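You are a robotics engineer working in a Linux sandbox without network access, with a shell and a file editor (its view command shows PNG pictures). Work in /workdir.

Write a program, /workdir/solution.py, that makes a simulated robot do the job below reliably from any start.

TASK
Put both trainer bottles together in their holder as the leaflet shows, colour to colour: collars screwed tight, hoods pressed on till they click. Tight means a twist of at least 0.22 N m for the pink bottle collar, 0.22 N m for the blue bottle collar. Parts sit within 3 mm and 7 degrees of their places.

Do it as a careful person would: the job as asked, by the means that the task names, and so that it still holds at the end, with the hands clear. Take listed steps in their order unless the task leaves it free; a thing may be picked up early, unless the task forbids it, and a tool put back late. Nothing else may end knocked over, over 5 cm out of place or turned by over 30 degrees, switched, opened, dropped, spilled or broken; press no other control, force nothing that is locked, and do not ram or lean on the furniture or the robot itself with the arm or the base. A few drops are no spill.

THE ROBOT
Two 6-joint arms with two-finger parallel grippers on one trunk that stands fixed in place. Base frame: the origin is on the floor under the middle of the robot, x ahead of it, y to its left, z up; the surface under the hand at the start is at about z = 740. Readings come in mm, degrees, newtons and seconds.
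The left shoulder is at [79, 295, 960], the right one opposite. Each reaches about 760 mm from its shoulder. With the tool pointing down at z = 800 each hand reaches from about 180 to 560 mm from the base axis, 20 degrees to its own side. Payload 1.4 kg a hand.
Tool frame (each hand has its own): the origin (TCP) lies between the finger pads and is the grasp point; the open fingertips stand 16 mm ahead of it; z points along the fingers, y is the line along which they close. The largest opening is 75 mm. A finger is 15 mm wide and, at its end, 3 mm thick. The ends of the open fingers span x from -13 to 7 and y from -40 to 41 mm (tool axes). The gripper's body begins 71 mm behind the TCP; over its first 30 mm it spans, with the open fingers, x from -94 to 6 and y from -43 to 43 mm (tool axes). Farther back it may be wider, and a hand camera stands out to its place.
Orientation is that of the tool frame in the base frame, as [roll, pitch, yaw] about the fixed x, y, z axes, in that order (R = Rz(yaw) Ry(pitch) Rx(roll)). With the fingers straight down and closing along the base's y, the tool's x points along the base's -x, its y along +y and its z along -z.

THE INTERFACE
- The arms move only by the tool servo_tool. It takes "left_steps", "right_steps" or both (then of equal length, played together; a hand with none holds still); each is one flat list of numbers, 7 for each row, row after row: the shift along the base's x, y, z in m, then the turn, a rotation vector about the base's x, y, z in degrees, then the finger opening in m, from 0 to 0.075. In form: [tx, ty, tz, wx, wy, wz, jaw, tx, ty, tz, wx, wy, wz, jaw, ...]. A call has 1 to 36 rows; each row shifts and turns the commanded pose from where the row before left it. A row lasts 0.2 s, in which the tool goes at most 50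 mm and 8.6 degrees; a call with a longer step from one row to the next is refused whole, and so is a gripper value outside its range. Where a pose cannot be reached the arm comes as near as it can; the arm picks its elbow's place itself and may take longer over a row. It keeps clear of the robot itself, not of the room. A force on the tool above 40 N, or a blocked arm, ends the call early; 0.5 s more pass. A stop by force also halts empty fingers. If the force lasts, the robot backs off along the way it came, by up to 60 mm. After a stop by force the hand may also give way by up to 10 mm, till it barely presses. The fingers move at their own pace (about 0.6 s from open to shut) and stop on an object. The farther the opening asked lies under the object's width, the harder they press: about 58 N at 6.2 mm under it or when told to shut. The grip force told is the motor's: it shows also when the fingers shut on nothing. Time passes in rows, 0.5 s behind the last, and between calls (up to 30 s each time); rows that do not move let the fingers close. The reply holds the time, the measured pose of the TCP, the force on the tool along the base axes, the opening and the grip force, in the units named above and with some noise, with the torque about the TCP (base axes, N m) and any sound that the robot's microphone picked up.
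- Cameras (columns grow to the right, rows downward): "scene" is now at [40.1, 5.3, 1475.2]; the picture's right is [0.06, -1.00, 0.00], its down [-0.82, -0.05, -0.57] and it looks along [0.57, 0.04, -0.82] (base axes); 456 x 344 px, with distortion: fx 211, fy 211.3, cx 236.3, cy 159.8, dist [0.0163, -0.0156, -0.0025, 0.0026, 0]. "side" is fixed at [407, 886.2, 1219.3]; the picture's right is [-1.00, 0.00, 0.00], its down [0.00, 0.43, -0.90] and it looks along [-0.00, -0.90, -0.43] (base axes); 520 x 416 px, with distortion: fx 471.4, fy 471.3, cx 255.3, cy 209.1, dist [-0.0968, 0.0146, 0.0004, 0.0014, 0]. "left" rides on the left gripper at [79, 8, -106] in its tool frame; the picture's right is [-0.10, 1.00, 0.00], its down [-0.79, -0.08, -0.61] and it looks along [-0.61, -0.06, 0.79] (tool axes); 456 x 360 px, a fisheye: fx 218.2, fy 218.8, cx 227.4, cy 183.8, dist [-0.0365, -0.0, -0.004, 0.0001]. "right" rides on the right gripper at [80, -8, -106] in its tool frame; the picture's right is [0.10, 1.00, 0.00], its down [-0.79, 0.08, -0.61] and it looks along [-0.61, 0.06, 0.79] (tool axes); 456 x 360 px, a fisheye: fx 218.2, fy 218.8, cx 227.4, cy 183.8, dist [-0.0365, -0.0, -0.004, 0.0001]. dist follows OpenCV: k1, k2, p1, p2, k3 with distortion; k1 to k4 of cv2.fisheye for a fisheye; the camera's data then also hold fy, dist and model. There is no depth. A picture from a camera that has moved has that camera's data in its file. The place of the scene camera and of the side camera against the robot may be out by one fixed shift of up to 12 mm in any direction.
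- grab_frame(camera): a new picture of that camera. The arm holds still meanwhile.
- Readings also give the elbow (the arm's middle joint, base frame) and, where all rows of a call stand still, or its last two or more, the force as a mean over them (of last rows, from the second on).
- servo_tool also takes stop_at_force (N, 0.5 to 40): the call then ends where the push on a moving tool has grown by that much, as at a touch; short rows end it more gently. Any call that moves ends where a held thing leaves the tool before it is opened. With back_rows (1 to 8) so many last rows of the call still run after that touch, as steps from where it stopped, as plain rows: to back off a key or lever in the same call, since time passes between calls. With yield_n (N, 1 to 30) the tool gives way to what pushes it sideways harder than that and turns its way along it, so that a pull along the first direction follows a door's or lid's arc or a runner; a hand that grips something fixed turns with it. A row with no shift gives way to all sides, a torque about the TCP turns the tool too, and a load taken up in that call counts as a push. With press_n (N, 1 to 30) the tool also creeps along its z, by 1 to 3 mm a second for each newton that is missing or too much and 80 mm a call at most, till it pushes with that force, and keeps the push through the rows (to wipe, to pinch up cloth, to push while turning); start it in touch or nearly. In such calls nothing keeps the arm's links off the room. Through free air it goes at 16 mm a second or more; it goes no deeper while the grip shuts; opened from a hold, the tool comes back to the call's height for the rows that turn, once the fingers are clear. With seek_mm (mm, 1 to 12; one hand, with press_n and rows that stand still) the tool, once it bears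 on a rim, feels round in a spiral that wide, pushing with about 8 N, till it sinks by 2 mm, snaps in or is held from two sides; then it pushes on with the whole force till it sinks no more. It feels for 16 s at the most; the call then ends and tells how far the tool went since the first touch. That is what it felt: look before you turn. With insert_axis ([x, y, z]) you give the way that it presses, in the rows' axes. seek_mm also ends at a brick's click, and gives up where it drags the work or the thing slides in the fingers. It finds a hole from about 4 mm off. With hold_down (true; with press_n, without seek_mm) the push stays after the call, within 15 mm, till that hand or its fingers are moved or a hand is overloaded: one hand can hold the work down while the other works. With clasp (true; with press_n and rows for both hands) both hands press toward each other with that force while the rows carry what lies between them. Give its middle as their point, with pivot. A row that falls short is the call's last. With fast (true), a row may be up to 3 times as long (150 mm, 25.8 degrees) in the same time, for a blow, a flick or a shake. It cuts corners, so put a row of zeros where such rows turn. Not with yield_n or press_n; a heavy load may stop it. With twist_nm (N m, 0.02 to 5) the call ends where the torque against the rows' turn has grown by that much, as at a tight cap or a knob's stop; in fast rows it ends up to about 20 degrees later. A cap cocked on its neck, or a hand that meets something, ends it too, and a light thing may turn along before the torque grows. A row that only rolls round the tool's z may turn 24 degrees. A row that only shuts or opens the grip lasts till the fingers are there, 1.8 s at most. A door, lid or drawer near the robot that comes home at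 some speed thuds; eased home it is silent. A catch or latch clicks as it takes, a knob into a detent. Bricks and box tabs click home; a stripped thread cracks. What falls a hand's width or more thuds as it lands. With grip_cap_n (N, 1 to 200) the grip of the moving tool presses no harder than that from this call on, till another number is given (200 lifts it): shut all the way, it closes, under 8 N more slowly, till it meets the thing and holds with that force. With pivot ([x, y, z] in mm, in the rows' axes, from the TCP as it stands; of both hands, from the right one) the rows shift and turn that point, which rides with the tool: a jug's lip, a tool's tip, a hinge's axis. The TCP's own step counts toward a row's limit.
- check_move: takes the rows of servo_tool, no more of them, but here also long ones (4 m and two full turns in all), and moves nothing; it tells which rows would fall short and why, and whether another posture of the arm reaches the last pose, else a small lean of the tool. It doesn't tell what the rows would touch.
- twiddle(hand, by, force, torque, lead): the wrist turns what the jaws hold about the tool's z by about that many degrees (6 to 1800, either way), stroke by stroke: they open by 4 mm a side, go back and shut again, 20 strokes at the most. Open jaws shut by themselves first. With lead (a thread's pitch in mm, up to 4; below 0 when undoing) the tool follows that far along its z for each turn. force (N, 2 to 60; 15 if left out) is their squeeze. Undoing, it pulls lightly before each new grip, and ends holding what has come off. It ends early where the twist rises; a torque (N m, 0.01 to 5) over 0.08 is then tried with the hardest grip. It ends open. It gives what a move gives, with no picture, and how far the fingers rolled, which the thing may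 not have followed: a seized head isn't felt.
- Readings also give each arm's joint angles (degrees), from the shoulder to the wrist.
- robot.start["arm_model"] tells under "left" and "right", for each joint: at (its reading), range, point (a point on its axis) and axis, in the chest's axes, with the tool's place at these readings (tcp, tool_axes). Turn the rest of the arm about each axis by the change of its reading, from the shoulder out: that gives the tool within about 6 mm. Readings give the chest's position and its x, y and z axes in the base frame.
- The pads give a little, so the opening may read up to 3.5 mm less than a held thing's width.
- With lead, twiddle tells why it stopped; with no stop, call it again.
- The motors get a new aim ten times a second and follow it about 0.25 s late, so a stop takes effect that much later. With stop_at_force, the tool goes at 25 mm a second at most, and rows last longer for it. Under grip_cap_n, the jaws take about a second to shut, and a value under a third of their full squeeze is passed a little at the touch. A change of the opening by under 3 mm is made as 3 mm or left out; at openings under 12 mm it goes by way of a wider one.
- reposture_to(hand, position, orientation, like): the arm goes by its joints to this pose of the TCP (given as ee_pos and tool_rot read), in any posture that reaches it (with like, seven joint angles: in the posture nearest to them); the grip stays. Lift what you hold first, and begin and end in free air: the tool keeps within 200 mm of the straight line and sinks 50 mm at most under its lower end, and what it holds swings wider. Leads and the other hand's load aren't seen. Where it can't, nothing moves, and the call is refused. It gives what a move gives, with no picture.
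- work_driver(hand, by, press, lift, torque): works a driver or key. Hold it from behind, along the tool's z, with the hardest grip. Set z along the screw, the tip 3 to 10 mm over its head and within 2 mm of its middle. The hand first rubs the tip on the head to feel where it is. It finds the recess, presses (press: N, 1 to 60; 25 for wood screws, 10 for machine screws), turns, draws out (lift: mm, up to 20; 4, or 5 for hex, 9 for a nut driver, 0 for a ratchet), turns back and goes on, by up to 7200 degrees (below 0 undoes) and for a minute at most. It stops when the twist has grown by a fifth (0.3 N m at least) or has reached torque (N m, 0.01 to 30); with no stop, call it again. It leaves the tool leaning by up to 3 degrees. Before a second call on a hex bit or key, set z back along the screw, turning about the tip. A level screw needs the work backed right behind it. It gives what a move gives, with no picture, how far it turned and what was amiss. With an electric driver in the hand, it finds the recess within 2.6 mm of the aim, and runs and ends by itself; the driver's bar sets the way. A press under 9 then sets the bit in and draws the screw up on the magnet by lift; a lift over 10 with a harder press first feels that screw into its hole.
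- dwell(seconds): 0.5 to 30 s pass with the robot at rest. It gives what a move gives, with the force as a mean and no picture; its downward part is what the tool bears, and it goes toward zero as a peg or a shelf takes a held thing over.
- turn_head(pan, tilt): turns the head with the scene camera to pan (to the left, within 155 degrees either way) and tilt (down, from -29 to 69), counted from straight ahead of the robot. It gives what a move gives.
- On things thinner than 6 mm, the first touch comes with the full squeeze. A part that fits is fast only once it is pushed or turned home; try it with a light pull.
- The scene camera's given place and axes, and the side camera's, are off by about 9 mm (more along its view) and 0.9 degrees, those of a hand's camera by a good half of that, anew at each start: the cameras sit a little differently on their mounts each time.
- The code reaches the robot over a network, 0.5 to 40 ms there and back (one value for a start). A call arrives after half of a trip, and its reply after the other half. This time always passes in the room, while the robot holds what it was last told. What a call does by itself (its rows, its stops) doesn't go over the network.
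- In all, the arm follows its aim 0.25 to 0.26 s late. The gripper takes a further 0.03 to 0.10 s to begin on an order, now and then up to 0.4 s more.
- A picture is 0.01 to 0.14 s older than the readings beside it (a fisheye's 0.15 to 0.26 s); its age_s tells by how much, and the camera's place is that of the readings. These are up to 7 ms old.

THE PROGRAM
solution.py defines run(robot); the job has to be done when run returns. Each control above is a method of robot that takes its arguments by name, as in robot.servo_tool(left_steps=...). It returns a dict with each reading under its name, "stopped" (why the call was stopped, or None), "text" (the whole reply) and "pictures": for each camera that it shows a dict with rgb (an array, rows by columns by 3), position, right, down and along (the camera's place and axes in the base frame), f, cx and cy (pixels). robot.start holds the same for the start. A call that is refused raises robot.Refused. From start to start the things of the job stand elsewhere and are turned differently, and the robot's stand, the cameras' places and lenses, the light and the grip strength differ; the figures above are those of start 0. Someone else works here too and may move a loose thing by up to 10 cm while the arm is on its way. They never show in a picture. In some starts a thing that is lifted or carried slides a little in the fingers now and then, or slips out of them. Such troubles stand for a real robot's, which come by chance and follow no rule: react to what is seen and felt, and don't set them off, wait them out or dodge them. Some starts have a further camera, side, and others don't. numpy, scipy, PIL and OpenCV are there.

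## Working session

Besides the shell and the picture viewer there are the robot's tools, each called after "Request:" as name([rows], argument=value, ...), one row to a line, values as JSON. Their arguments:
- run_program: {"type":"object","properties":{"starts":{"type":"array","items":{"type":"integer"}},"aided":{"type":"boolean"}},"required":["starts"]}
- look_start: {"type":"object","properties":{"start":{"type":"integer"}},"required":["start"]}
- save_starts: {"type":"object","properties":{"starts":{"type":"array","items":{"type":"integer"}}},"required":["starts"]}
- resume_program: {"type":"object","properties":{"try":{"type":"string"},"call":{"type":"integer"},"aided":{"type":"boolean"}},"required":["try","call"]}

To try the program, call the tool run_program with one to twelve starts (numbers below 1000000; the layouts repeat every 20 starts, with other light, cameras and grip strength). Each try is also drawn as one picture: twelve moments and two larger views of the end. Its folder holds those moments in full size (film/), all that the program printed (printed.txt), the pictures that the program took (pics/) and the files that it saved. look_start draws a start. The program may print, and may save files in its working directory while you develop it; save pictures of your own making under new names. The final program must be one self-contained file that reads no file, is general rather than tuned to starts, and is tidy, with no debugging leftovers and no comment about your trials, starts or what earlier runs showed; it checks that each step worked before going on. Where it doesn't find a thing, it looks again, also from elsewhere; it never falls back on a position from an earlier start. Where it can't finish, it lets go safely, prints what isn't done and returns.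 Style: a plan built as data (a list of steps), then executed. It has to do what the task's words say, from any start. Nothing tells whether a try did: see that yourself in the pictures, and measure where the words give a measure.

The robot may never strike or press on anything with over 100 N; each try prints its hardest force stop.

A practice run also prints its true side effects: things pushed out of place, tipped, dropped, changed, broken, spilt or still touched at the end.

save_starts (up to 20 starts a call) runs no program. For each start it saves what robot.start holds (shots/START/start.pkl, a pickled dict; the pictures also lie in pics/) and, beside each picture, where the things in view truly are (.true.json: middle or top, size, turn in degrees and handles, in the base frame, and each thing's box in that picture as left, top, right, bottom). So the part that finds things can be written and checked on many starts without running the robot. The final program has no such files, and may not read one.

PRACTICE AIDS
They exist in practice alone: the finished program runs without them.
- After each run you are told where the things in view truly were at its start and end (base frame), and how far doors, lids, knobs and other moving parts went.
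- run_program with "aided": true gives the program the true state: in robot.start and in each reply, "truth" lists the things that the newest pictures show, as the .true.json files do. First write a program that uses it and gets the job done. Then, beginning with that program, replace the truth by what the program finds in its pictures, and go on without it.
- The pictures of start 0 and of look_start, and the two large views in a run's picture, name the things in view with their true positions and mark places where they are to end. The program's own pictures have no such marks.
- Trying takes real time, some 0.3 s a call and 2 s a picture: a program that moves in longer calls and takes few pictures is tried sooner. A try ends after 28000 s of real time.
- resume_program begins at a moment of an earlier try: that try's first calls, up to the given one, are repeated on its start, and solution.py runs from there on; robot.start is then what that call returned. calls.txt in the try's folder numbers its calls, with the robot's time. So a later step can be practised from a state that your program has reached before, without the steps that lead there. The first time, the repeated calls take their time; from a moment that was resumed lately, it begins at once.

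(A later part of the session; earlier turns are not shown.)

```bash
cd /workdir; cat src/a_geometry.py src/b_arm.py
```

```text
"""Puts two trainer bottles together in their holder.

The hand cameras find the parts by their outlines, and the same measurements calibrate the arms.
Each step of PLAN is planned round the things on the table, steered by sight and checked.
Lengths are in mm and angles in radians, unless a name or a docstring says degrees.
"""
import itertools
from contextlib import suppress
from dataclasses import dataclass

import cv2
import numpy as np
from scipy.spatial.distance import cdist
from scipy.spatial.transform import Rotation

cv2.setNumThreads(1)

# ---------------------------------------------------------------- geometry and kinematics

UP = np.array([0., 0., 1.])
TABLE = 740.
SIDE = {"left": 1, "right": -1}
OTHER = {"left": "right", "right": "left"}
JOINT_LOW = np.radians([-148, -88, 25, -88, -88, -118])
JOINT_HIGH = np.radians([148, 118, 175, 88, 88, 118])
WRIST_TO_TCP = np.array([44, 0, 166.3])
UPPER_ARM, FOREARM, WRIST = 264., np.array([-60., 0., 245.]), 74.
OPEN = 75.


def rx(a):
    c, s = np.cos(a), np.sin(a)
    return np.array([[1, 0, 0], [0, c, -s], [0, s, c]])


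def ry(a):
    c, s = np.cos(a), np.sin(a)
    return np.array([[c, 0, s], [0, 1, 0], [-s, 0, c]])


def rz(a):
    c, s = np.cos(a), np.sin(a)
    return np.array([[c, -s, 0], [s, c, 0], [0, 0, 1]])


def expm(v):
    return cv2.Rodrigues(np.asarray(v, float))[0]


def logm(R):
    return Rotation.from_matrix(R).as_rotvec()


def skew(v):
    return np.array([[0, -v[2], v[1]], [v[2], 0, -v[0]], [-v[1], v[0], 0]])


def norm(v):
    return np.linalg.norm(v, axis=-1)


def unit(v):
    return v / (norm(v)[..., None] + 1e-12)


def wrap(a, period=2 * np.pi):
    return (a + period / 2) % period - period / 2


def azimuth(v):
    return np.arctan2(v[1], v[0])


def turns(axes, points):
    """Twists (columns, about the origin) of turns about the axes through the points."""
    return np.r_[axes.T, np.cross(points, axes).T]


def shifts(axes):
    return np.r_[0 * axes.T, axes.T]


def about(point):
    """Takes a twist about the origin to the turn and the shift of a point."""
    A = np.eye(6)
    A[3:, :3] = -skew(point)
    return A


@dataclass
class Pose:
    R: np.ndarray
    p: np.ndarray

    def __matmul__(self, other):
        return Pose(self.R @ other.R, self.p + self.R @ other.p)

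    def inverse(self):
        return Pose(self.R.T, -self.R.T @ self.p)

    def apply(self, X):
        return X @ self.R.T + self.p

    def local(self, X):
        return (X - self.p) @ self.R

    def moved(self, shift):
        return Pose(self.R, self.p + shift)

    def turned(self, R, centre):
        return Pose(R @ self.R, centre + R @ (self.p - centre))

    def nudged(self, step):
        return Pose(expm(step[:3]) @ self.R, self.p + step[3:])

    def gap(self, goal):
        """The step that nudges this pose to the goal."""
        return np.r_[logm(goal.R @ self.R.T), goal.p - self.p]

    def apart(self, other):
        """How far two poses differ, a turn counting as the way of a point 80 mm out."""
        return norm(self.gap(other) * np.repeat([80, 1], 3))

    @property
    def yaw(self):
        return azimuth(self.R[:, 0])

    @property
    def lean(self):
        """Degrees between the z axis and the vertical."""
        return np.degrees(np.arccos(np.clip(self.R[2, 2], -1, 1)))


def pointing(yaw, tilt):
    """Tool axes with the fingers tilted from straight down toward a heading, both in degrees."""
    return rz(np.radians(yaw)) @ ry(np.radians(180 - tilt))


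def shoulder(hand):
    return np.array([60., 300. * SIDE[hand], 960.])


def forward(hand, q):
    """The tool's pose, and a point and the direction of each joint's axis."""
    R = rz(q[0])
    points, axes = [shoulder(hand), shoulder(hand) + 20 * R[:, 0]], [UP] + [R[:, 1]] * 3
    for angle, link in zip(q[1:4], (UPPER_ARM * UP, FOREARM, WRIST * UP)):
        R = R @ ry(angle)
        points.append(points[-1] + R @ link)
    R1 = R @ rx(q[4]) @ rz(q[5])
    return (Pose(R1, points[-1] + R1 @ WRIST_TO_TCP), np.array(points + points[-1:]),
            np.array(axes + [R[:, 0], R1[:, 2]]))


def inverse(hand, pose):
    """Joint angles for a tool pose, or None where it is out of reach."""
    w = pose.p - pose.R @ WRIST_TO_TCP - shoulder(hand)
    heading = azimuth(w)
    L = rz(-heading) @ pose.R
    pitch = np.arctan2(L[0, 2], L[2, 2]) % (2 * np.pi)
    swing = -np.arcsin(np.clip(L[1, 2], -1, 1))
    M = rx(-swing) @ ry(-pitch) @ L
    out = np.hypot(w[0], w[1]) - 20 - WRIST * np.sin(pitch)
    up = w[2] - WRIST * np.cos(pitch)
    fore = norm(FOREARM)
    c = (out ** 2 + up ** 2 - UPPER_ARM ** 2 - fore ** 2) / (2 * UPPER_ARM * fore)
    if abs(c) > 1:
        return None
    bend = np.arccos(c)
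    lift = np.arctan2(out, up) - np.arctan2(fore * np.sin(bend), UPPER_ARM + fore * c)
    elbow = bend + np.arctan2(-FOREARM[0], FOREARM[2])
    return np.array([heading, lift, elbow, pitch - lift - elbow, swing, np.arctan2(M[1, 0], M[0, 0])])


def joint_room(q):
    """Degrees left to the nearest joint limit."""
    return -99. if q is None else np.degrees(min((q - JOINT_LOW).min(), (JOINT_HIGH - q).min()))


def read_pose(reading, hand):
    R = Rotation.from_euler("xyz", reading[hand + "_tool_rot"], degrees=True).as_matrix()
    return Pose(R, np.array(reading[hand + "_ee_pos"], float))


def read_joints(reading, hand):
    s, a = SIDE[hand], reading[hand + "_joint angles"]
    return np.radians([-s * a[0], a[1], a[3], a[4], -s * (a[5] - 90), -s * a[6]])


# ---------------------------------------------------------------- the arms and their cameras

FINGER_FRONT, FINGER_TIP = 7.1, 15.5
FINGER_THICKNESS = ([-72, -62, -50, -35, -20, -12, -4, 5, 15], [28, 27.5, 23.35, 17.18, 10.86, 7.49, 5.86, 4.3, 2.5])
FINGER_BACK = ([-72, -45, -35, -25, -15, -5, 5, 15], [-80, -48.12, -40.49, -33.64, -27.12, -20.77, -13.78, -4.33])
PINCH = np.array([1.5, 0., 10.5])
LINK_WEIGHTS = np.array([14.4, 9.6, 4.6, 3.9, 6.9])
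COMPLIANCE = 1 / np.array([600., 600., 350., 22., 22., 22.])


class Lens:
    """A fisheye lens."""

    def __init__(self, picture):
        self.f = np.array([picture["f"], picture["fy"]])
        self.centre = np.array([picture["cx"], picture["cy"]])
        self.k = np.array(picture["dist"], float)
        self.size = picture["rgb"].shape[:2]
        v, u = np.indices(self.size)
        self.lit = ((np.hypot(u - self.centre[0], v - self.centre[1]) < self.f[0])
                    & (u > 3) & (v > 3) & (u < self.size[1] - 4) & (v < self.size[0] - 4))

    def stretch(self, angle):
        a, k = np.minimum(angle * angle, 2.2), self.k
        return 1 + a * (k[0] + a * (k[1] + a * (k[2] + a * k[3])))

    def project(self, X):
        r = np.hypot(X[..., 0], X[..., 1]) + 1e-9
        angle = np.arctan2(r, X[..., 2])
        return X[..., :2] * (angle * self.stretch(angle) / r)[..., None] * self.f + self.centre

    def rays(self, pixels):
        m = (pixels - self.centre) / self.f
        angle = r = norm(m)[..., None] + 1e-12
        for _ in range(8):
            angle = r / self.stretch(angle)
        return np.concatenate([m * np.sin(angle) / r, np.cos(angle)], -1)


def sample(image, pixels, how=cv2.INTER_LINEAR):
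    pixels = pixels.astype(np.float32)
    return cv2.remap(image, pixels[..., 0], pixels[..., 1], how, borderMode=cv2.BORDER_REPLICATE)


def peaks(score, strength):
    """For each row the column of the best score, and the fraction of a column to the strength's crest."""
    k = score[:, 1:-1].argmax(1) + 1
    a, b, c = (strength[np.arange(len(k)), k + d] for d in (-1, 0, 1))
    return k, np.clip(.5 * (a - c) / np.minimum(a - 2 * b + c, -1e-3), -1, 1)


class Arm:
    """Tells where the tool and its camera truly are at given joint readings.

    The errors x are: joint offsets, sag under gravity, shift and tilt of the arm's foot,
    turn and shift of the camera on its mount, and a small rest that changes with the posture.
    """
    OFFSET, SAG, FOOT, TILT, MOUNT, REST = (slice(0, 6), slice(6, 10), slice(10, 13), slice(13, 15),
                                            slice(15, 21), slice(21, 27))
    SIZE = 27
    MEAN = np.r_[np.zeros(6), np.radians([.05, .05, .42, .42]), np.zeros(17)]
    SPREAD = np.r_[np.radians([1.5, 1.5, 1.5, 3, 3, 3, .04, .08, .15, .3]), 10, 7, 6,
                   np.radians([.7, .7, .45, .45, .45]), 6, 6, 6, np.radians([.12] * 3), .6, .6, .6]

    def __init__(self, hand, start):
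        picture = start["pictures"][hand]
        u, _, v = np.linalg.svd(np.array([picture["right"], picture["down"], picture["along"]], float).T)
        self.hand, self.lens, self.x = hand, Lens(picture), self.MEAN.copy()
        self.nominal_mount = read_pose(start, hand).inverse() @ Pose(u @ v, np.array(picture["position"], float))
        self.q, self.jaw = read_joints(start, hand), start[hand + "_gripper_width"]
        self.white_balance = np.ones(3, np.float32)

    def fit_white_balance(self, shots):
        pixels = np.concatenate([shot.rgb[::3, ::3].reshape(-1, 3) for shot in shots])
        pixels = pixels[pixels.max(1) < 250]
        white = pixels[pixels.min(1) >= np.percentile(pixels.min(1), 92)].mean(0)
        self.white_balance = (white.mean() / white).astype(np.float32)

    def gravity(self, q):
        """Torques (N m) of the arm's weight on the four joints that sag."""
        tool, points, axes = forward(self.hand, q)
        centres = np.r_[(points[1:4] + points[2:5]) / 2, [points[4], points[4] + 80 * tool.R[:, 2]]]
        arms = np.array([LINK_WEIGHTS[j - 1:] @ (centres[j - 1:] - points[j]) for j in range(1, 5)]) / 1000
        return arms[:, 0] * axes[1:5, 1] - arms[:, 1] * axes[1:5, 0]

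    def torques(self, q):
        """N m on the joints for each newton that pushes the fingers upward."""
        tool, points, axes = forward(self.hand, q)
        return np.cross(axes, tool.apply(PINCH) - points)[:, 2] / 1000

    def give(self):
        """How far the joints give to a torque without their readings showing it."""
        return np.r_[0, self.x[self.SAG], 0]

    def pushing(self, q, push, more=0.):
        """The posture to command so that the tool, held up at q, pushes down with so many N."""
        return q - ((push + more) * COMPLIANCE + push * self.give()) * self.torques(q)

    def bend(self, q):
        return self.x[self.OFFSET] + self.give() * np.r_[0, self.gravity(q), 0]

    def foot(self):
        level = Pose(np.eye(3), self.x[self.FOOT])
        return level.turned(expm(np.r_[self.x[self.TILT], 0]), shoulder(self.hand))

    def tool(self, q=None):
        q = self.q if q is None else q
        return (self.foot() @ forward(self.hand, q + self.bend(q))[0]).nudged(self.x[self.REST])

    def mount(self):
        return self.nominal_mount.nudged(self.x[self.MOUNT])

    def camera(self, q=None):
        return self.tool(q) @ self.mount()

    def joints_for(self, pose):
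        """The joint readings at which the tool truly has this pose, or None."""
        true = inverse(self.hand, self.foot().inverse() @ pose.nudged(-self.x[self.REST]))
        return None if true is None else true - self.bend(true - self.x[self.OFFSET])

    def twists(self, q=None):
        """How the tool and the camera move with each of the errors."""
        q = self.q if q is None else q
        tool, points, axes = forward(self.hand, q + self.bend(q))
        J = np.zeros((6, self.SIZE))
        J[:, self.OFFSET] = turns(axes, points + self.x[self.FOOT])
        J[:, self.SAG] = J[:, 1:5] * self.gravity(q)
        J[:, self.FOOT] = shifts(np.eye(3))
        J[:, self.TILT] = turns(np.eye(3)[:2], shoulder(self.hand))
        tool = self.tool(q)
        J[:, self.REST] = np.c_[turns(np.eye(3), tool.p), shifts(np.eye(3))]
        K = J.copy()
        K[:, self.MOUNT] = np.c_[turns(tool.R.T, tool.apply(self.mount().p)), shifts(tool.R.T)]
        return J, K

    def finger_edges(self, jaw, mount):
        """Pixels on the fingers' outline in the hand's own camera, and their outward normals."""
        zo, zi = np.linspace(13, -48, 40), np.linspace(13, -40, 24)
        pixels, normals = [], []
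        for side in (1, -1):
            outer = np.c_[FINGER_FRONT + 0 * zo, side * (jaw / 2 + np.interp(zo, *FINGER_THICKNESS)), zo]
            inner = np.c_[np.interp(zi, *FINGER_BACK), side * jaw / 2 + 0 * zi, zi]
            tip = np.array([[FINGER_FRONT, side * (jaw / 2 + 1.25), FINGER_TIP]] * 4)
            outer, inner, tip = (self.lens.project(mount.local(X)) for X in (outer, inner, tip))
            for line, outward in ((outer, side), (inner, -side)):
                n = np.gradient(line, axis=0)[:, ::-1] * [1, -1]
                pixels.append(line)
                normals.append(n * np.sign(n[:, :1]) * outward)
            pixels.append(tip)
            normals.append(tip - (outer[3] + inner[2]) / 2)
        return np.concatenate(pixels), unit(np.concatenate(normals))

    def fit_mount(self, shots):
        """Places the camera on the hand by the outline of the dark fingers; returns the fit's information."""
        prior = np.diag(self.SPREAD[self.MOUNT] ** -2.)
        greys = [shot.rgb.mean(2, dtype=np.float32) for shot in shots]
        for reach in (26, 22, 18, 12, 8, 5, 3, 2, 2, 2):
            H, b, mount = prior.copy(), -prior @ self.x[self.MOUNT], self.mount()
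            for grey, shot in zip(greys, shots):
                U, n = self.finger_edges(shot.jaw, mount)
                t = np.arange(-reach - 3, reach + 3.01, .5)
                I = sample(grey, U[:, None] + n[:, None] * t[:, None], cv2.INTER_CUBIC)
                rise = I[:, 7:-5] - I[:, 5:-7]
                score = rise * (I[:, 2:-10] < np.median(grey[270:290, 200:250]) + 45)
                k, fraction = peaks(score, rise)
                off = t[6:-6][k] + .5 * fraction
                w = np.clip((score[np.arange(len(k)), k] - 8) / 30, 0, 1) / (1 + (4 * off / reach) ** 2)
                J = np.array([((self.finger_edges(shot.jaw, mount.nudged(e * 1e-4))[0] - U) * n).sum(1) / 1e-4
                              for e in np.eye(6)])
                H += 4 * (J * w) @ J.T / len(shots)
                b += 4 * J @ (w * off) / len(shots)
            self.x[self.MOUNT] += np.linalg.solve(H, b)
        return H

    def gripper_mask(self, jaw, grow):
        """The pixels of the hand's own camera that its gripper covers."""
        mask, z = np.zeros(self.lens.size, np.uint8), np.linspace(16, -72, 23)
        y = np.linspace(-70, 70, 15)
        palm = self.lens.project(self.mount().local(np.c_[FINGER_FRONT + 0 * y, y, -58 + 0 * y]))
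        polygons = [np.r_[palm, [[palm[-1, 0], len(mask)], [palm[0, 0], len(mask)]]]]
        for side in (1, -1):
            outer = np.c_[FINGER_FRONT + 0 * z, side * (jaw / 2 + np.interp(z, *FINGER_THICKNESS)), z]
            for x in (np.interp(z, *FINGER_BACK), FINGER_FRONT + 0 * z):
                inner = np.c_[x, side * jaw / 2 + 0 * z, z]
                polygons.append(self.lens.project(self.mount().local(np.r_[outer, inner[::-1]])))
        for polygon in polygons:
            cv2.fillPoly(mask, [np.round(polygon).astype(np.int32)], 1)
        return cv2.dilate(mask, np.ones((2 * grow + 1,) * 2, np.uint8)) > 0


@dataclass
class Shot:
    """A picture of a hand's camera, with the arm's joints and the opening of its fingers."""
    arm: Arm
    rgb: np.ndarray
    q: np.ndarray
    jaw: float


def matched_rays(shots):
    """Features that two shots share: the shots' numbers and the rays in their cameras."""
    rays, codes, pairs = [], [], []
    for shot in shots:
        free = shot.arm.lens.lit & ~shot.arm.gripper_mask(shot.jaw, 6)
        grey = cv2.cvtColor(shot.rgb, cv2.COLOR_RGB2GRAY)
        keys, code = cv2.SIFT_create(contrastThreshold=.015).detectAndCompute(grey, free.astype(np.uint8))
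        small = np.array([key.size < 10 for key in keys])
        rays.append(shot.arm.lens.rays(np.array([key.pt for key in keys])[small] - .25))
        codes.append(np.sqrt(code[small] / code[small].sum(1, keepdims=True)))
    for i, j in itertools.combinations(range(len(shots)), 2):
        alike = codes[i] @ codes[j].T
        best, two = alike.argmax(1), 1 - np.partition(alike, -2, axis=1)[:, -2:]
        sure = (alike.argmax(0)[best] == np.arange(len(best))) & (two[:, 1] < .6 * two[:, 0])
        if sure.sum() > 12:
            pairs.append((np.full(sure.sum(), i), np.full(sure.sum(), j), rays[i][sure], rays[j][best[sure]]))
    return [np.concatenate(column) for column in zip(*pairs)]


def calibrate(arms, shots):
    """Fits the arms' errors so that the rays of shared features meet; returns their covariance."""
    n, size = len(shots), len(arms) * Arm.SIZE
    prior = np.diag(np.r_[np.tile(Arm.SPREAD, len(arms)), np.tile(Arm.SPREAD[Arm.REST], n)] ** -2.)
    for k, arm in enumerate(arms):
        own = slice(k * Arm.SIZE + Arm.MOUNT.start, k * Arm.SIZE + Arm.MOUNT.stop)
        prior[own, own] = arm.fit_mount([shot for shot in shots if shot.arm is arm])
        arm.fit_white_balance([shot for shot in shots if shot.arm is arm])
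    I, J, rays_i, rays_j = matched_rays(shots)
    change, rows = np.zeros(size + 6 * n), np.arange(len(I))
    for scale in (15, 10, 8, 5, 4, 3, 2, 2, 1.5, 1, 1, .7, .7, .6, .6, .6):
        G, cameras = np.zeros((n, 6, len(change))), []
        for i, shot in enumerate(shots):
            k, rest = arms.index(shot.arm) * Arm.SIZE, slice(size + 6 * i, size + 6 * i + 6)
            cameras.append((shot.arm.tool(shot.q).nudged(change[rest])) @ shot.arm.mount())
            moves = about(cameras[-1].p) @ shot.arm.twists(shot.q)[1]
            G[i, :, k:k + Arm.REST.start], G[i, :, rest] = moves[:, :Arm.REST.start], moves[:, Arm.REST]
        R, C = np.array([c.R for c in cameras]), np.array([c.p for c in cameras])
        a, b, t = np.einsum("nij,nj->ni", R[I], rays_i), np.einsum("nij,nj->ni", R[J], rays_j), C[I] - C[J]
        ta, tb, tt = ((t * v).sum(1, keepdims=True) for v in (a, b, t))
        span = np.sqrt(2 * tt - ta ** 2 - tb ** 2) + 1e-6
        miss = (t * np.cross(a, b)).sum(1, keepdims=True) / span
        f = miss / span
        along = np.cross(a, b) - f * (2 * t - ta * a - tb * b)
        M = np.zeros((len(I), n, 6))
        M[rows, I] = np.c_[np.cross(a, np.cross(b, t)) + f * ta * np.cross(a, t), along] / span
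        M[rows, J] = np.c_[np.cross(b, np.cross(t, a)) + f * tb * np.cross(b, t), -along] / span
        focal, G = arms[0].lens.f[0], G.reshape(6 * n, -1)
        M, miss = focal * M.reshape(len(I), -1), focal * miss[:, 0]
        w = ((tt > 25 ** 2) & (span ** 2 > .1 * tt))[:, 0] / (1 + (miss / scale) ** 2) ** (1 + .5 * (scale < 2))
        w /= (2 * scale) ** 2
        H = G.T @ ((M.T * w) @ M) @ G + prior
        step = -np.linalg.solve(H, G.T @ (M.T @ (w * miss)) + prior @ change)
        change += step
        for k, arm in enumerate(arms):
            arm.x += step[k * Arm.SIZE:(k + 1) * Arm.SIZE]
    return np.linalg.inv(H)[:size, :size]
```

```bash
cd /workdir; cat src/c_shapes.py
```

```text
# ---------------------------------------------------------------- the parts and their outlines

HIDDEN, WHITE, PAINTED, BORDER = -1, 0, 1, 2
MODEL_ERROR = np.r_[np.radians([1., 1., 1.]), .2, .2, .2]
HUE = dict(pink=[.7, -.7, 0], blue=[-.7, 0, .7], green=[-.55, .8, -.25], yellow=[.55, .25, -.8])


class Shape:
    """A turned part: its section as corners (r, z, paint of the next side), and its handles if it has any."""
    CELLS = 4
    HANDLE_RADIUS = 4.9
    step = .9

    def __init__(self, section, handle=None):
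        self.corners = np.array([c[:2] for c in section], float)
        self.paint = np.array([c[2] if len(c) > 2 else PAINTED for c in section])
        self.sides = np.roll(self.corners, -1, 0) - self.corners
        self.normals = unit(self.sides[:, ::-1] * [1, -1])
        self.handle = None if handle is None else np.array(handle, float)
        extent = self.corners if handle is None else np.r_[self.corners, self.handle + [5, -5]]
        self.low, self.top, self.width = extent[:, 1].min(), extent[:, 1].max(), extent[:, 0].max()
        self.radius = self.corners[:, 0].max()
        self.middle = UP * (self.low + self.top) / 2
        self.bound = np.hypot(self.width, (self.top - self.low) / 2) + 1
        painted = self.corners[(self.paint == PAINTED) | (np.roll(self.paint, 1) == PAINTED)]
        self.mark = UP * np.average(painted[:, 1], weights=painted[:, 0])
        self.grid = np.zeros((int((self.top - self.low + 4) * self.CELLS), int((self.width + 2) * self.CELLS)), np.uint8)
        cv2.fillPoly(self.grid, [self.cell(self.corners)], 2 if (self.paint == WHITE).any() else 1)
        if handle is not None:
            line = cv2.polylines(np.ones_like(self.grid), [self.cell(self.handle)], False, 0)
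            self.to_handle = cv2.distanceTransform(line, cv2.DIST_L2, 5) / self.CELLS

    def cell(self, rz_points):
        return np.round((rz_points - [0, self.low - 2]) * self.CELLS).astype(np.int32)

    def solid(self, X):
        """0 outside the part, 1 inside a painted part, 2 inside a white one."""
        row = np.clip(((X[..., 2] - self.low + 2) * self.CELLS + .5).astype(int), 0, len(self.grid) - 1)

        def column(r):
            return np.minimum((r * self.CELLS + .5).astype(int), self.grid.shape[1] - 1)

        inside = self.grid[row, column(np.hypot(X[..., 0], X[..., 1]))]
        if self.handle is None:
            return inside
        return inside | (np.hypot(self.to_handle[row, column(abs(X[..., 0]))], X[..., 1]) < self.HANDLE_RADIUS)

    def outline(self, eye, step):
        """Edge points as seen from the eye, the normals away from their paint, and their kinds."""
        points, normals, kinds = [], [], []
        away, facing = np.hypot(eye[0], eye[1]) + 1e-9, np.arctan2(eye[1], eye[0])

        def round_axis(r, z, angle):
            return np.c_[r * np.cos(angle + facing), r * np.sin(angle + facing), z + 0 * angle]

        def spread(start, side, spacing):
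            count = max(1, int(norm(side) / spacing + .5))
            return start + side * ((np.arange(count) + .5) / count)[:, None]

        def add(X, N, kind):
            points.append(X)
            normals.append(N)
            kinds.extend([kind] * len(X))

        for i, (r, z) in enumerate(self.corners):
            n0, n1, paint0, paint1 = self.normals[i - 1], self.normals[i], self.paint[i - 1], self.paint[i]
            if r > 1 and HIDDEN not in (paint0, paint1):
                angle = np.linspace(0, 2 * np.pi, int(2 * np.pi * r / step) + 3, endpoint=False)
                front0, front1 = (n[0] * (away * np.cos(angle) - r) + n[1] * (eye[2] - z) for n in (n0, n1))
                if paint0 != paint1:
                    keep, kind = (front0 > 0) & (front1 > 0), BORDER
                    out = self.sides[i] if paint0 else -self.sides[i - 1]
                else:
                    keep, kind, out = (front0 * front1 < 0) & (n0[0] * n1[1] > n0[1] * n1[0]), paint0, n0 + n1
                X = round_axis(r, z, angle[keep])
                N = np.cross(np.cross(UP, X), X - eye)
                add(X, N * np.sign((N * round_axis(*out, angle[keep])).sum(1, keepdims=True)), kind)
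            if abs(n1[0]) > .05 and paint1 != HIDDEN and max(r, r + self.sides[i, 0]) > 1:
                c = (r - n1[1] * (eye[2] - z) / n1[0]) / away
                for angle in (np.arccos(c), -np.arccos(c)) if abs(c) < 1 else ():
                    along = spread(self.corners[i], self.sides[i], step)
                    angles = np.full(len(along), angle)
                    add(round_axis(*along.T, angles), round_axis(*n1, angles), paint1)
        for a, b in zip(self.handle, self.handle[1:]) if self.handle is not None else ():
            along = spread(a, b - a, 1.5 * step)
            for flip in (1, -1):
                X = np.c_[flip * along[:, 0], 0 * along[:, 0], along[:, 1]]
                N = unit(np.cross([flip * (b - a)[0], 0, (b - a)[1]], X - eye))
                add(np.r_[X + N * self.HANDLE_RADIUS, X - N * self.HANDLE_RADIUS], np.r_[N, -N], PAINTED)
        return np.concatenate(points), unit(np.concatenate(normals)), np.array(kinds)


SHAPES = dict(
    well=Shape([(28.1, 8), (32.6, 6.6), (32, 27.6), (28.2, 27.6)]),
    bottle=Shape([(0, 0, WHITE), (25, 0, WHITE), (26.5, 2, WHITE), (26.8, 66.4), (26.8, 78.6, WHITE),
                  (25.8, 88.2, WHITE), (20.2, 94, WHITE), (20.2, 112, WHITE), (17.5, 112, WHITE),
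                  (17.5, 90, HIDDEN), (0, 90, HIDDEN)]),
    ring=Shape([(20.5, 0), (26.1, -.3), (26.1, 6.1), (20.3, 6.1)],
               handle=[(29, 2), (41.5, 1), (46, -3), (52, -16), (50, -37), (41, -54)]),
    straw=Shape([(0, 0, HIDDEN), (3.7, 0, HIDDEN), (3.7, 44, HIDDEN), (3.7, 46), (3.7, 80.6), (16.3, 80.6),
                 (16.3, 85.6), (20.2, 85.6), (20.2, 87.7), (7.3, 87.7), (7.3, 98), (0, 98, HIDDEN)]),
    teat=Shape([(0, 0), (20, 0), (20, 2.7), (16.5, 2.7), (16.5, 10), (14.5, 17), (9.8, 22), (5.6, 28),
                (5.6, 39), (0, 39)]),
    collar=Shape([(21.3, 0), (25.5, 0), (25.9, 18.7), (23.2, 18.7), (23.3, 24.8), (16.3, 24.8), (16.3, 20),
                  (21.3, 20)]),
    hood=Shape([(0, 0), (25.8, 0), (25.3, 18), (23.8, 28), (21.8, 35), (16, 40.5), (8, 43), (0, 44)]),
)
SOFT = dict(teat=11.2)
DISC = Shape([(0, -3), (20, -3), (20, .5), (0, .5)])


class Squeezed:
    """A soft shape, narrowed to a share of its width along a direction."""

    def __init__(self, shape, direction, share):
        self.shape, self.squeeze = shape, np.eye(3) - (1 - share) * np.outer(direction, direction)
        self.relax = np.linalg.inv(self.squeeze)

    def __getattr__(self, name):
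        return getattr(self.shape, name)

    def solid(self, X):
        return self.shape.solid(X @ self.relax)

    def outline(self, eye, step):
        X, N, kind = self.shape.outline(eye @ self.relax, step)
        return X @ self.squeeze, unit(N @ self.relax), kind


class Gripper:
    """A gripper as something that hides edges."""
    middle, bound, step = np.array([-25., 0., -35.]), 110., 1.5

    def __init__(self, jaw):
        self.jaw = jaw

    def solid(self, X):
        x, y, z = X[..., 0], abs(X[..., 1]) - self.jaw / 2, X[..., 2]
        finger = (z < FINGER_TIP + 1.5) & (y > 0) & (y < np.interp(z, *FINGER_THICKNESS) + 1.5)
        palm = (z < -56) & (abs(X[..., 1]) < 70)
        return 3 * ((finger | palm) & (x < FINGER_FRONT + 1.5) & (x > np.interp(z, *FINGER_BACK) - 1.5))


class Part:
    """A part of the job. Its place is in the base frame, or in the tool frame of the arm that holds it."""

    def __init__(self, kind, colour, place=None):
        self.kind, self.colour, self.place = kind, colour, place
        self.paint = dict(straw="green", teat="yellow").get(kind, colour)
        self.arm = None
        self.fitted = False

    def __str__(self):
        return f"{self.colour} {self.kind}"

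    @property
    def shape(self):
        if self.arm and self.kind in SOFT:
            return Squeezed(SHAPES[self.kind], self.place.R[1], np.clip((self.arm.jaw + .6) / SOFT[self.kind], .5, 1))
        return SHAPES[self.kind]

    @property
    def pose(self):
        return self.arm.tool() @ self.place if self.arm else self.place


def tint(pixels, paint):
    """How strongly pixels have a paint's colour: under 0.5 not, over 1 surely. Shade and glare both dull it."""
    r, g, b = pixels[..., 0], pixels[..., 1], pixels[..., 2]
    vivid = np.interp(r + g + b, [0, 280, 450, 765], [.2, 1, 1, .45]).astype(np.float32)
    if paint == "pink":
        return np.minimum((r - g - .8 * np.maximum(g - b, 0)) / vivid / 38, 2 - (g - b) / vivid / 12)
    if paint == "blue":
        return (b - r) / vivid / 33
    if paint == "green":
        return (g - np.maximum(r, b)) / vivid / 28
    return np.min([(np.minimum(r, g) - b) / vivid / 36, (r - g) / vivid / 8 + .5, (r - 40) / 35], 0)


def first_hit(shape, pose, eye, rays):
    """How far the rays run till they meet the shape, and what they meet there."""
    start, rays = pose.local(eye), rays @ pose.R
    closest = rays @ (shape.middle - start)
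    near = norm(start + rays * closest[:, None] - shape.middle) < shape.bound
    distance, what = np.full(len(rays), np.inf), np.zeros(len(rays), int)
    if near.any():
        t = (closest[near, None] + np.arange(-shape.bound, shape.bound, shape.step)).astype(np.float32)
        met = shape.solid(start.astype(np.float32) + rays[near, None].astype(np.float32) * t[..., None]) * (t > 0)
        first = np.arange(len(t)), (met > 0).argmax(1)
        what[near], distance[near] = met[first], np.where(met[first] > 0, t[first], np.inf)
    return distance, what


def enough(outline):
    return (outline[2] != WHITE).sum() >= 15


class View:
    """A shot with its camera's pose and the things that stand in its way, as (shape, pose, paint)."""

    def __init__(self, shot, camera, blockers):
        self.image, self.lens = shot.rgb * shot.arm.white_balance, shot.arm.lens
        self.camera, self.blockers, self.tints = camera, blockers, {}

    def project(self, X):
        return self.lens.project(self.camera.local(X))

    def painted(self, paint):
        if paint not in self.tints:
            self.tints[paint] = np.clip(2 * tint(self.image, paint) - .7, 0, 1) * self.lens.lit
        return self.tints[paint]

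    def on_level(self, pixel, height):
        """Where a pixel's ray comes down to a height."""
        ray = self.camera.R @ self.lens.rays(pixel)
        return self.camera.p + ray * (height - self.camera.p[2]) / min(ray[2], -.05)

    def visible(self, part, pose, blockers):
        """The points of the part's outline that show, in its own frame, with their normals and kinds."""
        eye = self.camera.p
        distance = norm(pose.apply(part.shape.middle) - eye)
        X, N, kind = part.shape.outline(pose.local(eye), max(1.5, distance / 110))
        beside = pose.apply(X + N * max(.8, distance / 200))
        shows = sample(self.lens.lit.view(np.uint8), self.project(beside)[None], cv2.INTER_NEAREST)[0] > 0
        for shape, place, paint in [(part.shape, pose, part.paint)] + blockers:
            k = np.nonzero(shows)[0]
            reach, what = first_hit(shape, place, eye, unit(beside[k] - eye))
            slack = 8 * (kind[k] == BORDER) * (place is pose)
            merges = (what == 1) & (paint == part.paint) & (kind[k] == PAINTED) | (what == 2) & (kind[k] == WHITE)
            shows[k[merges | (reach < norm(beside[k] - eye) - slack)]] = False
        return X[shows], N[shows], kind[shows]

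    def trace(self, pose, outline):
        """The outline's pixels, their normals, and how the pixels move along these with a shift of the points."""
        X, N = pose.apply(outline[0]), outline[1] @ pose.R.T
        U = self.project(X)
        G = np.stack([self.project(X + .1 * e) - U for e in np.eye(3)], -1) * 10
        n = unit(np.einsum("nij,nj->ni", G, np.cross(N, X - self.camera.p))[:, ::-1] * [1, -1])
        n *= np.sign(np.einsum("ni,nij,nj->n", n, G, N))[:, None]
        return U, n, np.einsum("ni,nij->nj", n, G)

    def edges(self, paint, U, n, kind, reach):
        """Pixels from the outline to the picture's edges along the normals, and how sure each one is."""
        t = np.arange(-reach - 3, reach + 3.01, .5)
        line, aside = U[:, None] + n[:, None] * t[:, None], n[:, None, ::-1] * [.7, -.7]
        I = np.maximum(sum(sample(self.image, line + s * aside, cv2.INTER_CUBIC) for s in (1, -1)) / 2, 0)
        light = 100 * (I / 150) ** 1.5
        change = (light[:, 7:-5] - light[:, 5:-7] + .5 * (light[:, 8:-4] - light[:, 4:-8])) / 2
        white, c = (kind == WHITE)[:, None], tint(I, paint)
        strength = np.where(white, norm(change), .35 * norm(change) + 2 * np.maximum(-change @ HUE[paint], 0))
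        inner, outer = np.max([c[:, 4:-8], c[:, 2:-10], c[:, :-12]], 0), np.minimum(c[:, 9:-3], c[:, 11:-1])
        sure = np.clip(2.5 * (inner - outer) - .5, 0, 1) * np.clip(3 * inner - 1, 0, 1) * np.clip(2 - 2 * outer, 0, 1)
        sure = np.where(white, .3 * (I[:, 3:-9].min(2) > .8 * I[:, 3:-9].max(2)) * (inner < .5), sure)
        sure[:, 1:-1] *= (strength[:, 1:-1] >= strength[:, 2:]) & (strength[:, 1:-1] >= strength[:, :-2])
        k, fraction = peaks(np.sqrt(strength) * sure / (1 + (t[6:-6] / reach / 1.3) ** 2), strength)
        best = np.arange(len(k)), k
        return t[6:-6][k] + .5 * fraction, sure[best] * np.clip((strength[best] - 3) / 12, 0, 1)

    def measure(self, part, pose, outline, reach):
        """The share of the outline that the picture bears out, and normal equations for the part's turn and shift.

        They allow for an outline that is drawn a little too wide, and for the error of the part's model.
        """
        X, _, kind = outline
        U, n, G = self.trace(pose, outline)
        off, sure = self.edges(part.paint, U, n, kind, reach)
        support = np.mean((np.minimum(1.5 * sure, 1) * (abs(off) < .6 * reach))[kind != WHITE])
        w = sure / (off ** 2 + (.3 * reach) ** 2) / 2 * np.clip((support - .25) / .2, 0, 1)
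        J = np.c_[np.cross(X @ pose.R.T, G), G, kind != WHITE]
        H, g = (J.T * w) @ J, J.T @ (w * off)
        widening = H[:6, 6] / (H[6, 6] + 1 / .3 ** 2)
        H, g = H[:6, :6] - np.outer(widening, H[6, :6]), g[:6] - widening * g[6]
        keep = np.eye(6) - H @ np.linalg.inv(H + np.diag(MODEL_ERROR ** -2.))
        return support, keep @ H, keep @ g

    def match(self, part, pose, radius):
        """Slides the part on its level to where its paint fits the picture best, within so many pixels."""
        outline = self.visible(part, pose, [])
        if not enough(outline):
            return 0., pose
        U, n, _ = (v[outline[2] != WHITE] for v in self.trace(pose, outline))
        grid = np.arange(-radius, radius + .1, max(1., radius / 14))
        moves = np.stack(np.meshgrid(grid, grid), -1).reshape(-1, 1, 2)
        inner, outer = (sample(self.painted(part.paint), U + moves + d * n) for d in (-1.3, 2.2))
        scores = (inner * (1 - outer)).mean(1)
        mark = pose.apply(part.shape.mark)
        found = self.on_level(self.project(mark) + moves[scores.argmax(), 0], mark[2])
        return scores.max(), pose.moved((found - mark) * [1, 1, 0])

    def patches(self, paint, known):
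        """Middles and radii (pixels) of the patches of a paint that none of the known parts accounts for."""
        mask = (self.painted(paint) > .6).astype(np.uint8)
        for part in known:
            if part.paint == paint:
                X, N, kind = part.shape.outline(part.pose.local(self.camera.p), 5.)
                pixels = self.project(part.pose.apply((X + 3 * N)[kind != WHITE])).astype(np.int32)
                if len(pixels):
                    cv2.fillConvexPoly(mask, cv2.convexHull(pixels), 0)
        _, _, boxes, middles = cv2.connectedComponentsWithStats(mask)
        return [(middle, max(box[2:4]) / 2) for box, middle in zip(boxes[1:], middles[1:]) if box[4] > 40]
```

```bash
cd /workdir; cat src/d_world.py
```

```text
# ---------------------------------------------------------------- what is where

KINDS = ("well", "bottle", "ring", "straw", "teat", "collar", "hood")
COLOURS = ("pink", "blue")
TRAY, PLATE, NECK = 4., 8., 112.
POSTS = dict(ring=(25., 60.), straw=(7., 46.))
POSTS_ON_TRAY, TRAY_HALF, TRAY_RIM = np.array([[45., 55., 0.], [88., -25., 0.]]), np.array([118., 108.]), 12.
REST_HEIGHT = dict(well=0., bottle=TRAY / 2, ring=TRAY + 59.5, straw=TRAY, teat=TRAY, collar=TRAY, hood=TRAY)
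WORKSPACE = np.array([[180., -580.], [760., 580.]])
SIGHT = 480.
SURE, SEEN = .6, .45


def spread(tilt, yaw, across, height):
    """Standard deviations of a part's place, from degrees and mm."""
    return np.r_[np.radians([tilt, tilt, yaw]), across, across, height]


class World:
    """A Kalman filter over the arms' errors and the parts' places, fed with the outlines in the pictures."""

    def __init__(self, start):
        self.arms = {hand: Arm(hand, start) for hand in SIDE}
        self.parts = {(colour, kind): Part(kind, colour) for colour in COLOURS for kind in KINDS}
        self.slot, size = {}, 0
        for thing in [*self.arms.values(), *self.parts.values()]:
            width = Arm.SIZE if isinstance(thing, Arm) else 6
            self.slot[thing], size = slice(size, size + width), size + width
        self.cov = np.diag(np.r_[Arm.SPREAD, Arm.SPREAD, np.ones(6 * len(self.parts))] ** 2)
        self.last_seen = {arm: arm.q for arm in self.arms.values()}
        self.stands, self.trays, self.back = {}, {}, WORKSPACE[1, 0]

    def known(self):
        return [part for part in self.parts.values() if part.place is not None]

    def stack(self, colour):
        """The parts that have been fitted in a well, from the bottom up."""
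        return [self.parts[colour, kind] for kind in KINDS if self.parts[colour, kind].fitted]

    def note_fixtures(self):
        """Rings and straws stand on posts, which tell where their trays are; the leaflet leans behind them all."""
        for colour in COLOURS:
            loose = [p for p in self.known() if p.colour == colour and not p.arm and not p.fitted and p.pose.lean < 15]
            posted = [p for p in loose if p.kind in POSTS and abs(p.pose.p[2] - TABLE - REST_HEIGHT[p.kind]) < 8]
            self.stands.update({p: (*p.pose.p[:2], POSTS[p.kind][0], TABLE + TRAY + POSTS[p.kind][1]) for p in posted})
            small = [p.pose.p for p in loose if p.kind in ("teat", "collar", "hood")]
            if len(posted) == 2 and small:
                ring, straw = (np.r_[p.pose.p[:2], TABLE + TRAY] for p in posted)
                trays = []
                for a, b in (POSTS_ON_TRAY, POSTS_ON_TRAY * [-1, 1, 1]):
                    R = rz(azimuth(straw - ring) - azimuth(b - a))
                    trays.append(Pose(R, ring - R @ a))
                self.trays[colour] = min(trays, key=lambda tray: norm(tray.p - np.mean(small, 0)))
        if self.stands:
            self.back = max(stand[0] for stand in self.stands.values()) + 70

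    def sort_by_colour(self, kind):
        """Of two parts that look alike, each goes with the bottle whose other parts are nearer."""
        pair = [self.parts[colour, kind] for colour in COLOURS]
        others = [[p.pose.p for p in self.known() if p.paint == colour and p.kind != "well"] for colour in COLOURS]
        if all(part.place is not None for part in pair) and all(others):
            if (pair[0].pose.p - pair[1].pose.p) @ (np.mean(others[0], 0) - np.mean(others[1], 0)) < 0:
                for colour, part in zip(COLOURS, pair[::-1]):
                    part.colour, self.parts[colour, kind] = colour, part

    def seat(self, part):
        """The pose of a part when it is home."""
        R = rz(azimuth(self.parts["blue", "well"].pose.p - self.parts["pink", "well"].pose.p))
        if part.kind == "bottle":
            return Pose(R, self.parts[part.colour, "well"].pose.p + UP * PLATE)
        mouth = self.parts[part.colour, "bottle"].pose.apply(UP * NECK)
        return Pose(R, mouth + UP * (HANDLING[part.kind].seat - NECK))

    def calibrate(self, shots):
        size = 2 * Arm.SIZE
        self.cov[:size, :size] = 2 * calibrate(list(self.arms.values()), shots)

    def put(self, part, place, deviations, arm=None):
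        """Gives a part a new place, forgetting what was known of the old one."""
        own = self.slot[part]
        part.place, part.arm = place, arm
        self.cov[own, :] = self.cov[:, own] = 0
        self.cov[own, own] = np.diag(deviations ** 2)

    def loosen(self, parts, deviations):
        """Allows for the parts having moved together by about so much."""
        for a, b in itertools.product(parts, repeat=2):
            self.cov[self.slot[a], self.slot[b]] += np.diag(deviations ** 2)

    def unsettle(self, slide=.8):
        """Allows for the holder having slid on the table by about so many mm, and the bottles in their wells."""
        halves = [[self.parts[colour, "well"]] + [p for p in self.stack(colour) if not p.arm] for colour in COLOURS]
        self.loosen(halves[0] + halves[1], spread(0, 0, slide, 0))
        for half in halves:
            self.loosen(half, spread(0, 0, slide / 2, 0))
            self.loosen(half[1:], spread(0, 0, .6, .1))

    def forget_rest(self, arm, q):
        """The rest of an arm's error fades as its posture changes."""
        keep = .97 * np.exp(-np.degrees(norm(q - self.last_seen[arm])) / 25)
        own = slice(self.slot[arm].start + Arm.REST.start, self.slot[arm].stop)
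        self.last_seen[arm] = q
        arm.x[Arm.REST] *= keep
        self.cov[own, :] *= keep
        self.cov[:, own] *= keep
        self.cov[own, own] += (1 - keep ** 2) * np.diag(Arm.SPREAD[Arm.REST] ** 2)

    def view(self, shot):
        grippers = [(Gripper(shot.jaw), shot.arm.tool(shot.q), None)]
        if shot.q is shot.arm.q:
            other = self.arms[OTHER[shot.arm.hand]]
            grippers.append((Gripper(other.jaw), other.tool(), None))
        return View(shot, shot.arm.camera(shot.q), grippers)

    def blockers(self, view, part, pose):
        disc = [(DISC, Pose(np.eye(3), np.r_[pose.p[:2], TABLE + REST_HEIGHT["ring"]]), None)]
        return (view.blockers + [(p.shape, p.pose, p.paint) for p in self.known() if p is not part]
                + disc * (part.kind == "ring" and not part.arm and not part.fitted))

    def relative(self, part, pose, shot, camera_twists):
        """How the part turns and shifts against the camera with each number of the state."""
        J, A = np.zeros((6, len(self.cov))), about(pose.p)
        J[:, self.slot[shot.arm]] -= A @ camera_twists
        J[:, self.slot[part]] = np.eye(6)
        if part.arm:
            J[:, self.slot[part.arm]] += A @ part.arm.twists()[0]
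            J[:, self.slot[part]] = np.kron(np.eye(2), part.arm.tool().R)
        return J

    def advance(self, step):
        for arm in self.arms.values():
            arm.x += step[self.slot[arm]]
        for part in self.known():
            part.place = part.place.nudged(step[self.slot[part]])

    def observe(self, shot, parts=None):
        """Corrects arms and parts by a picture; tells for each part in view what share of its outline is there."""
        for arm in self.arms.values():
            self.forget_rest(arm, shot.q if arm is shot.arm else arm.q)
        view, twists, outlines, reaches, support = self.view(shot), shot.arm.twists(shot.q)[1], {}, {}, {}
        for part in self.known() if parts is None else parts:
            pose = part.pose
            distance = norm(pose.p - view.camera.p)
            if distance < SIGHT:
                J = self.relative(part, pose, shot, twists)[3:]
                doubt = np.sqrt(np.trace(J @ self.cov @ J.T)) * view.lens.f[0] / distance
                reaches[part] = np.clip(2 * doubt, 3, 12), np.clip(1.8 * view.lens.f[0] / distance, 2, 4)
        prior, moved = np.linalg.inv(self.cov), np.zeros(len(self.cov))
        H = prior
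        for turn, share in enumerate((1, .7, .45, .3, .2, 0, 0)):
            view.camera, H, g = shot.arm.camera(shot.q), prior.copy(), -prior @ moved
            for part, (first_reach, last_reach) in reaches.items():
                pose = part.pose
                if turn == 0 or turn == 3 and first_reach > 4:
                    outlines[part] = view.visible(part, pose, self.blockers(view, part, pose))
                if enough(outlines[part]):
                    reach = round(max(last_reach, first_reach * share))
                    support[part], local, pull = view.measure(part, pose, outlines[part], reach)
                    J = self.relative(part, pose, shot, twists)
                    H += J.T @ local @ J
                    g += J.T @ pull
            step = np.linalg.solve(H, g)
            self.advance(step)
            moved += step
        self.cov = np.linalg.inv(H)
        self.cov = (self.cov + self.cov.T) / 2
        return support

    def fit(self, views, part, pose, deviations):
        """Fits a guess to the nearest views that show it; returns the share of its outline that is there, and the pose."""
        outlines = {}
        for view in sorted(views, key=lambda v: norm(v.camera.p - pose.p)):
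            if len(outlines) < 5 and norm(view.camera.p - pose.p) < SIGHT:
                outline = view.visible(part, pose, self.blockers(view, part, pose))
                if enough(outline):
                    outlines[view] = outline
        prior, moved, shares = np.diag(deviations ** -2.), np.zeros(6), [0.]
        for reach in (9, 7, 5, 3, 2, 2) if outlines else ():
            shares, Hs, gs = zip(*(view.measure(part, pose, outline, reach) for view, outline in outlines.items()))
            step = np.linalg.solve(prior + sum(Hs), sum(gs) - prior @ moved)
            pose, moved = pose.nudged(step), moved + step
        counts = [(outline[2] != WHITE).sum() for outline in outlines.values()] or [0]
        return np.dot(shares, counts) / (sum(counts) + 12), pose

    def refit(self, shots, part, guesses, deviations, least):
        """Gives a part the pose that fits best of those near the guesses, if so much of its outline is there."""
        views = [self.view(shot) for shot in shots]
        share, pose = max((self.fit(views, part, guess, deviations) for guess in guesses), key=lambda fit: fit[0])
        if share > least:
            self.put(part, part.arm.tool().inverse() @ pose if part.arm else pose, deviations / 3, part.arm)
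        return share > least

    def guesses(self, view, middle, radius, parts, poses_of):
        """The parts' best places for a patch of their paint, the likeliest first."""
        found = []
        for part in {p.kind: p for p in parts[::-1]}.values():
            matches = [(0., None)]
            for pose in poses_of(part):
                mark = pose.apply(part.shape.mark)
                spot = view.on_level(middle, mark[2])
                distance = norm(spot - view.camera.p)
                inside = (spot[:2] > WORKSPACE[0]).all() and (spot[:2] < WORKSPACE[1]).all()
                if inside and distance < SIGHT and 10 < radius * distance / view.lens.f[0] < 110:
                    matches.append(view.match(part, pose.moved(spot - mark), radius))
            score, pose = max(matches, key=lambda m: m[0])
            if score > .3:
                found.append((score, part, view.match(part, pose, 4)[1]))
        return sorted(found, key=lambda f: -f[0])[:3]

    def find(self, shots, parts, poses_of, doubt):
        """Looks for parts in the shots and gives those that it finds their places; doubt is the cameras' error in mm."""
        views, options = [self.view(shot) for shot in shots], []
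        for part in parts:
            part.place = part.arm = None

        def accept(least):
            for share, like, pose, rest in sorted(options, key=lambda option: -option[0]):
                wanted = [p for p in parts if p.place is None and (p.kind, p.paint) == (like.kind, like.paint)]
                middle = pose.apply(like.shape.mark)
                if wanted and share > least and all(norm(p.pose.apply(p.shape.mark) - middle) > 25 for p in self.known()):
                    self.put(wanted[0], Pose(pose.R, np.r_[pose.p[:2], rest]), spread(1, 8, 8, 2 if like.kind == "bottle" else .7))

        for view, paint in itertools.product(views, HUE):
            for middle, radius in view.patches(paint, self.known()):
                missing = [p for p in parts if p.place is None and p.paint == paint]
                for _, part, pose in self.guesses(view, middle, radius, missing, poses_of):
                    share, fitted = self.fit(views, part, pose, spread(1.5, 15, 15, doubt))
                    options.append((share - (fitted.p - pose.p)[2] ** 2 / (8 * doubt) ** 2, part, fitted, pose.p[2]))
                accept(.72)
        accept(SEEN)

    def missing(self, shots, parts, least):
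        """Those of the parts that the shots should show and don't, neither at their places nor just beside them."""
        seen = [self.observe(shot) for shot in shots]
        return [p for p in parts if p.place is None
                or max((s[p] for s in seen if p in s), default=1) < least
                and not self.refit(shots, p, [p.pose], spread(8, 10, 4, 3), SURE)]

    def recheck(self, shots):
        """Finds the parts that are no longer where they were; what stands in the holder goes with it."""
        loose = [p for p in self.parts.values() if not p.arm and not p.fitted]
        for part in loose:
            self.loosen([part], spread(1, 4, 4, .5))
        self.find(shots, self.missing(shots, loose, SURE), standing, 4)
        if any(self.parts[colour, "well"].place is None for colour in COLOURS):
            return
        for colour in COLOURS:
            for part in self.stack(colour):
                seat = self.seat(part).p
                self.put(part, Pose(part.pose.R, np.r_[seat[:2], part.pose.p[2]]), spread(1, 10, 2, 1))
        tops = [p for colour in COLOURS for p in self.stack(colour)[-1:] if p.kind not in ("ring", "collar")]
        gone = self.missing(shots, tops, SEEN)
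        for part in gone:
            part.fitted = False
        self.find(shots, gone, standing, 4)
        self.note_fixtures()


def standing(part):
    """The poses of a part as it is laid out."""
    yaws = np.arange(0, 180, 22.5) if part.kind == "ring" else [0]
    return [Pose(rz(np.radians(yaw)), UP * (TABLE + REST_HEIGHT[part.kind])) for yaw in yaws]
```

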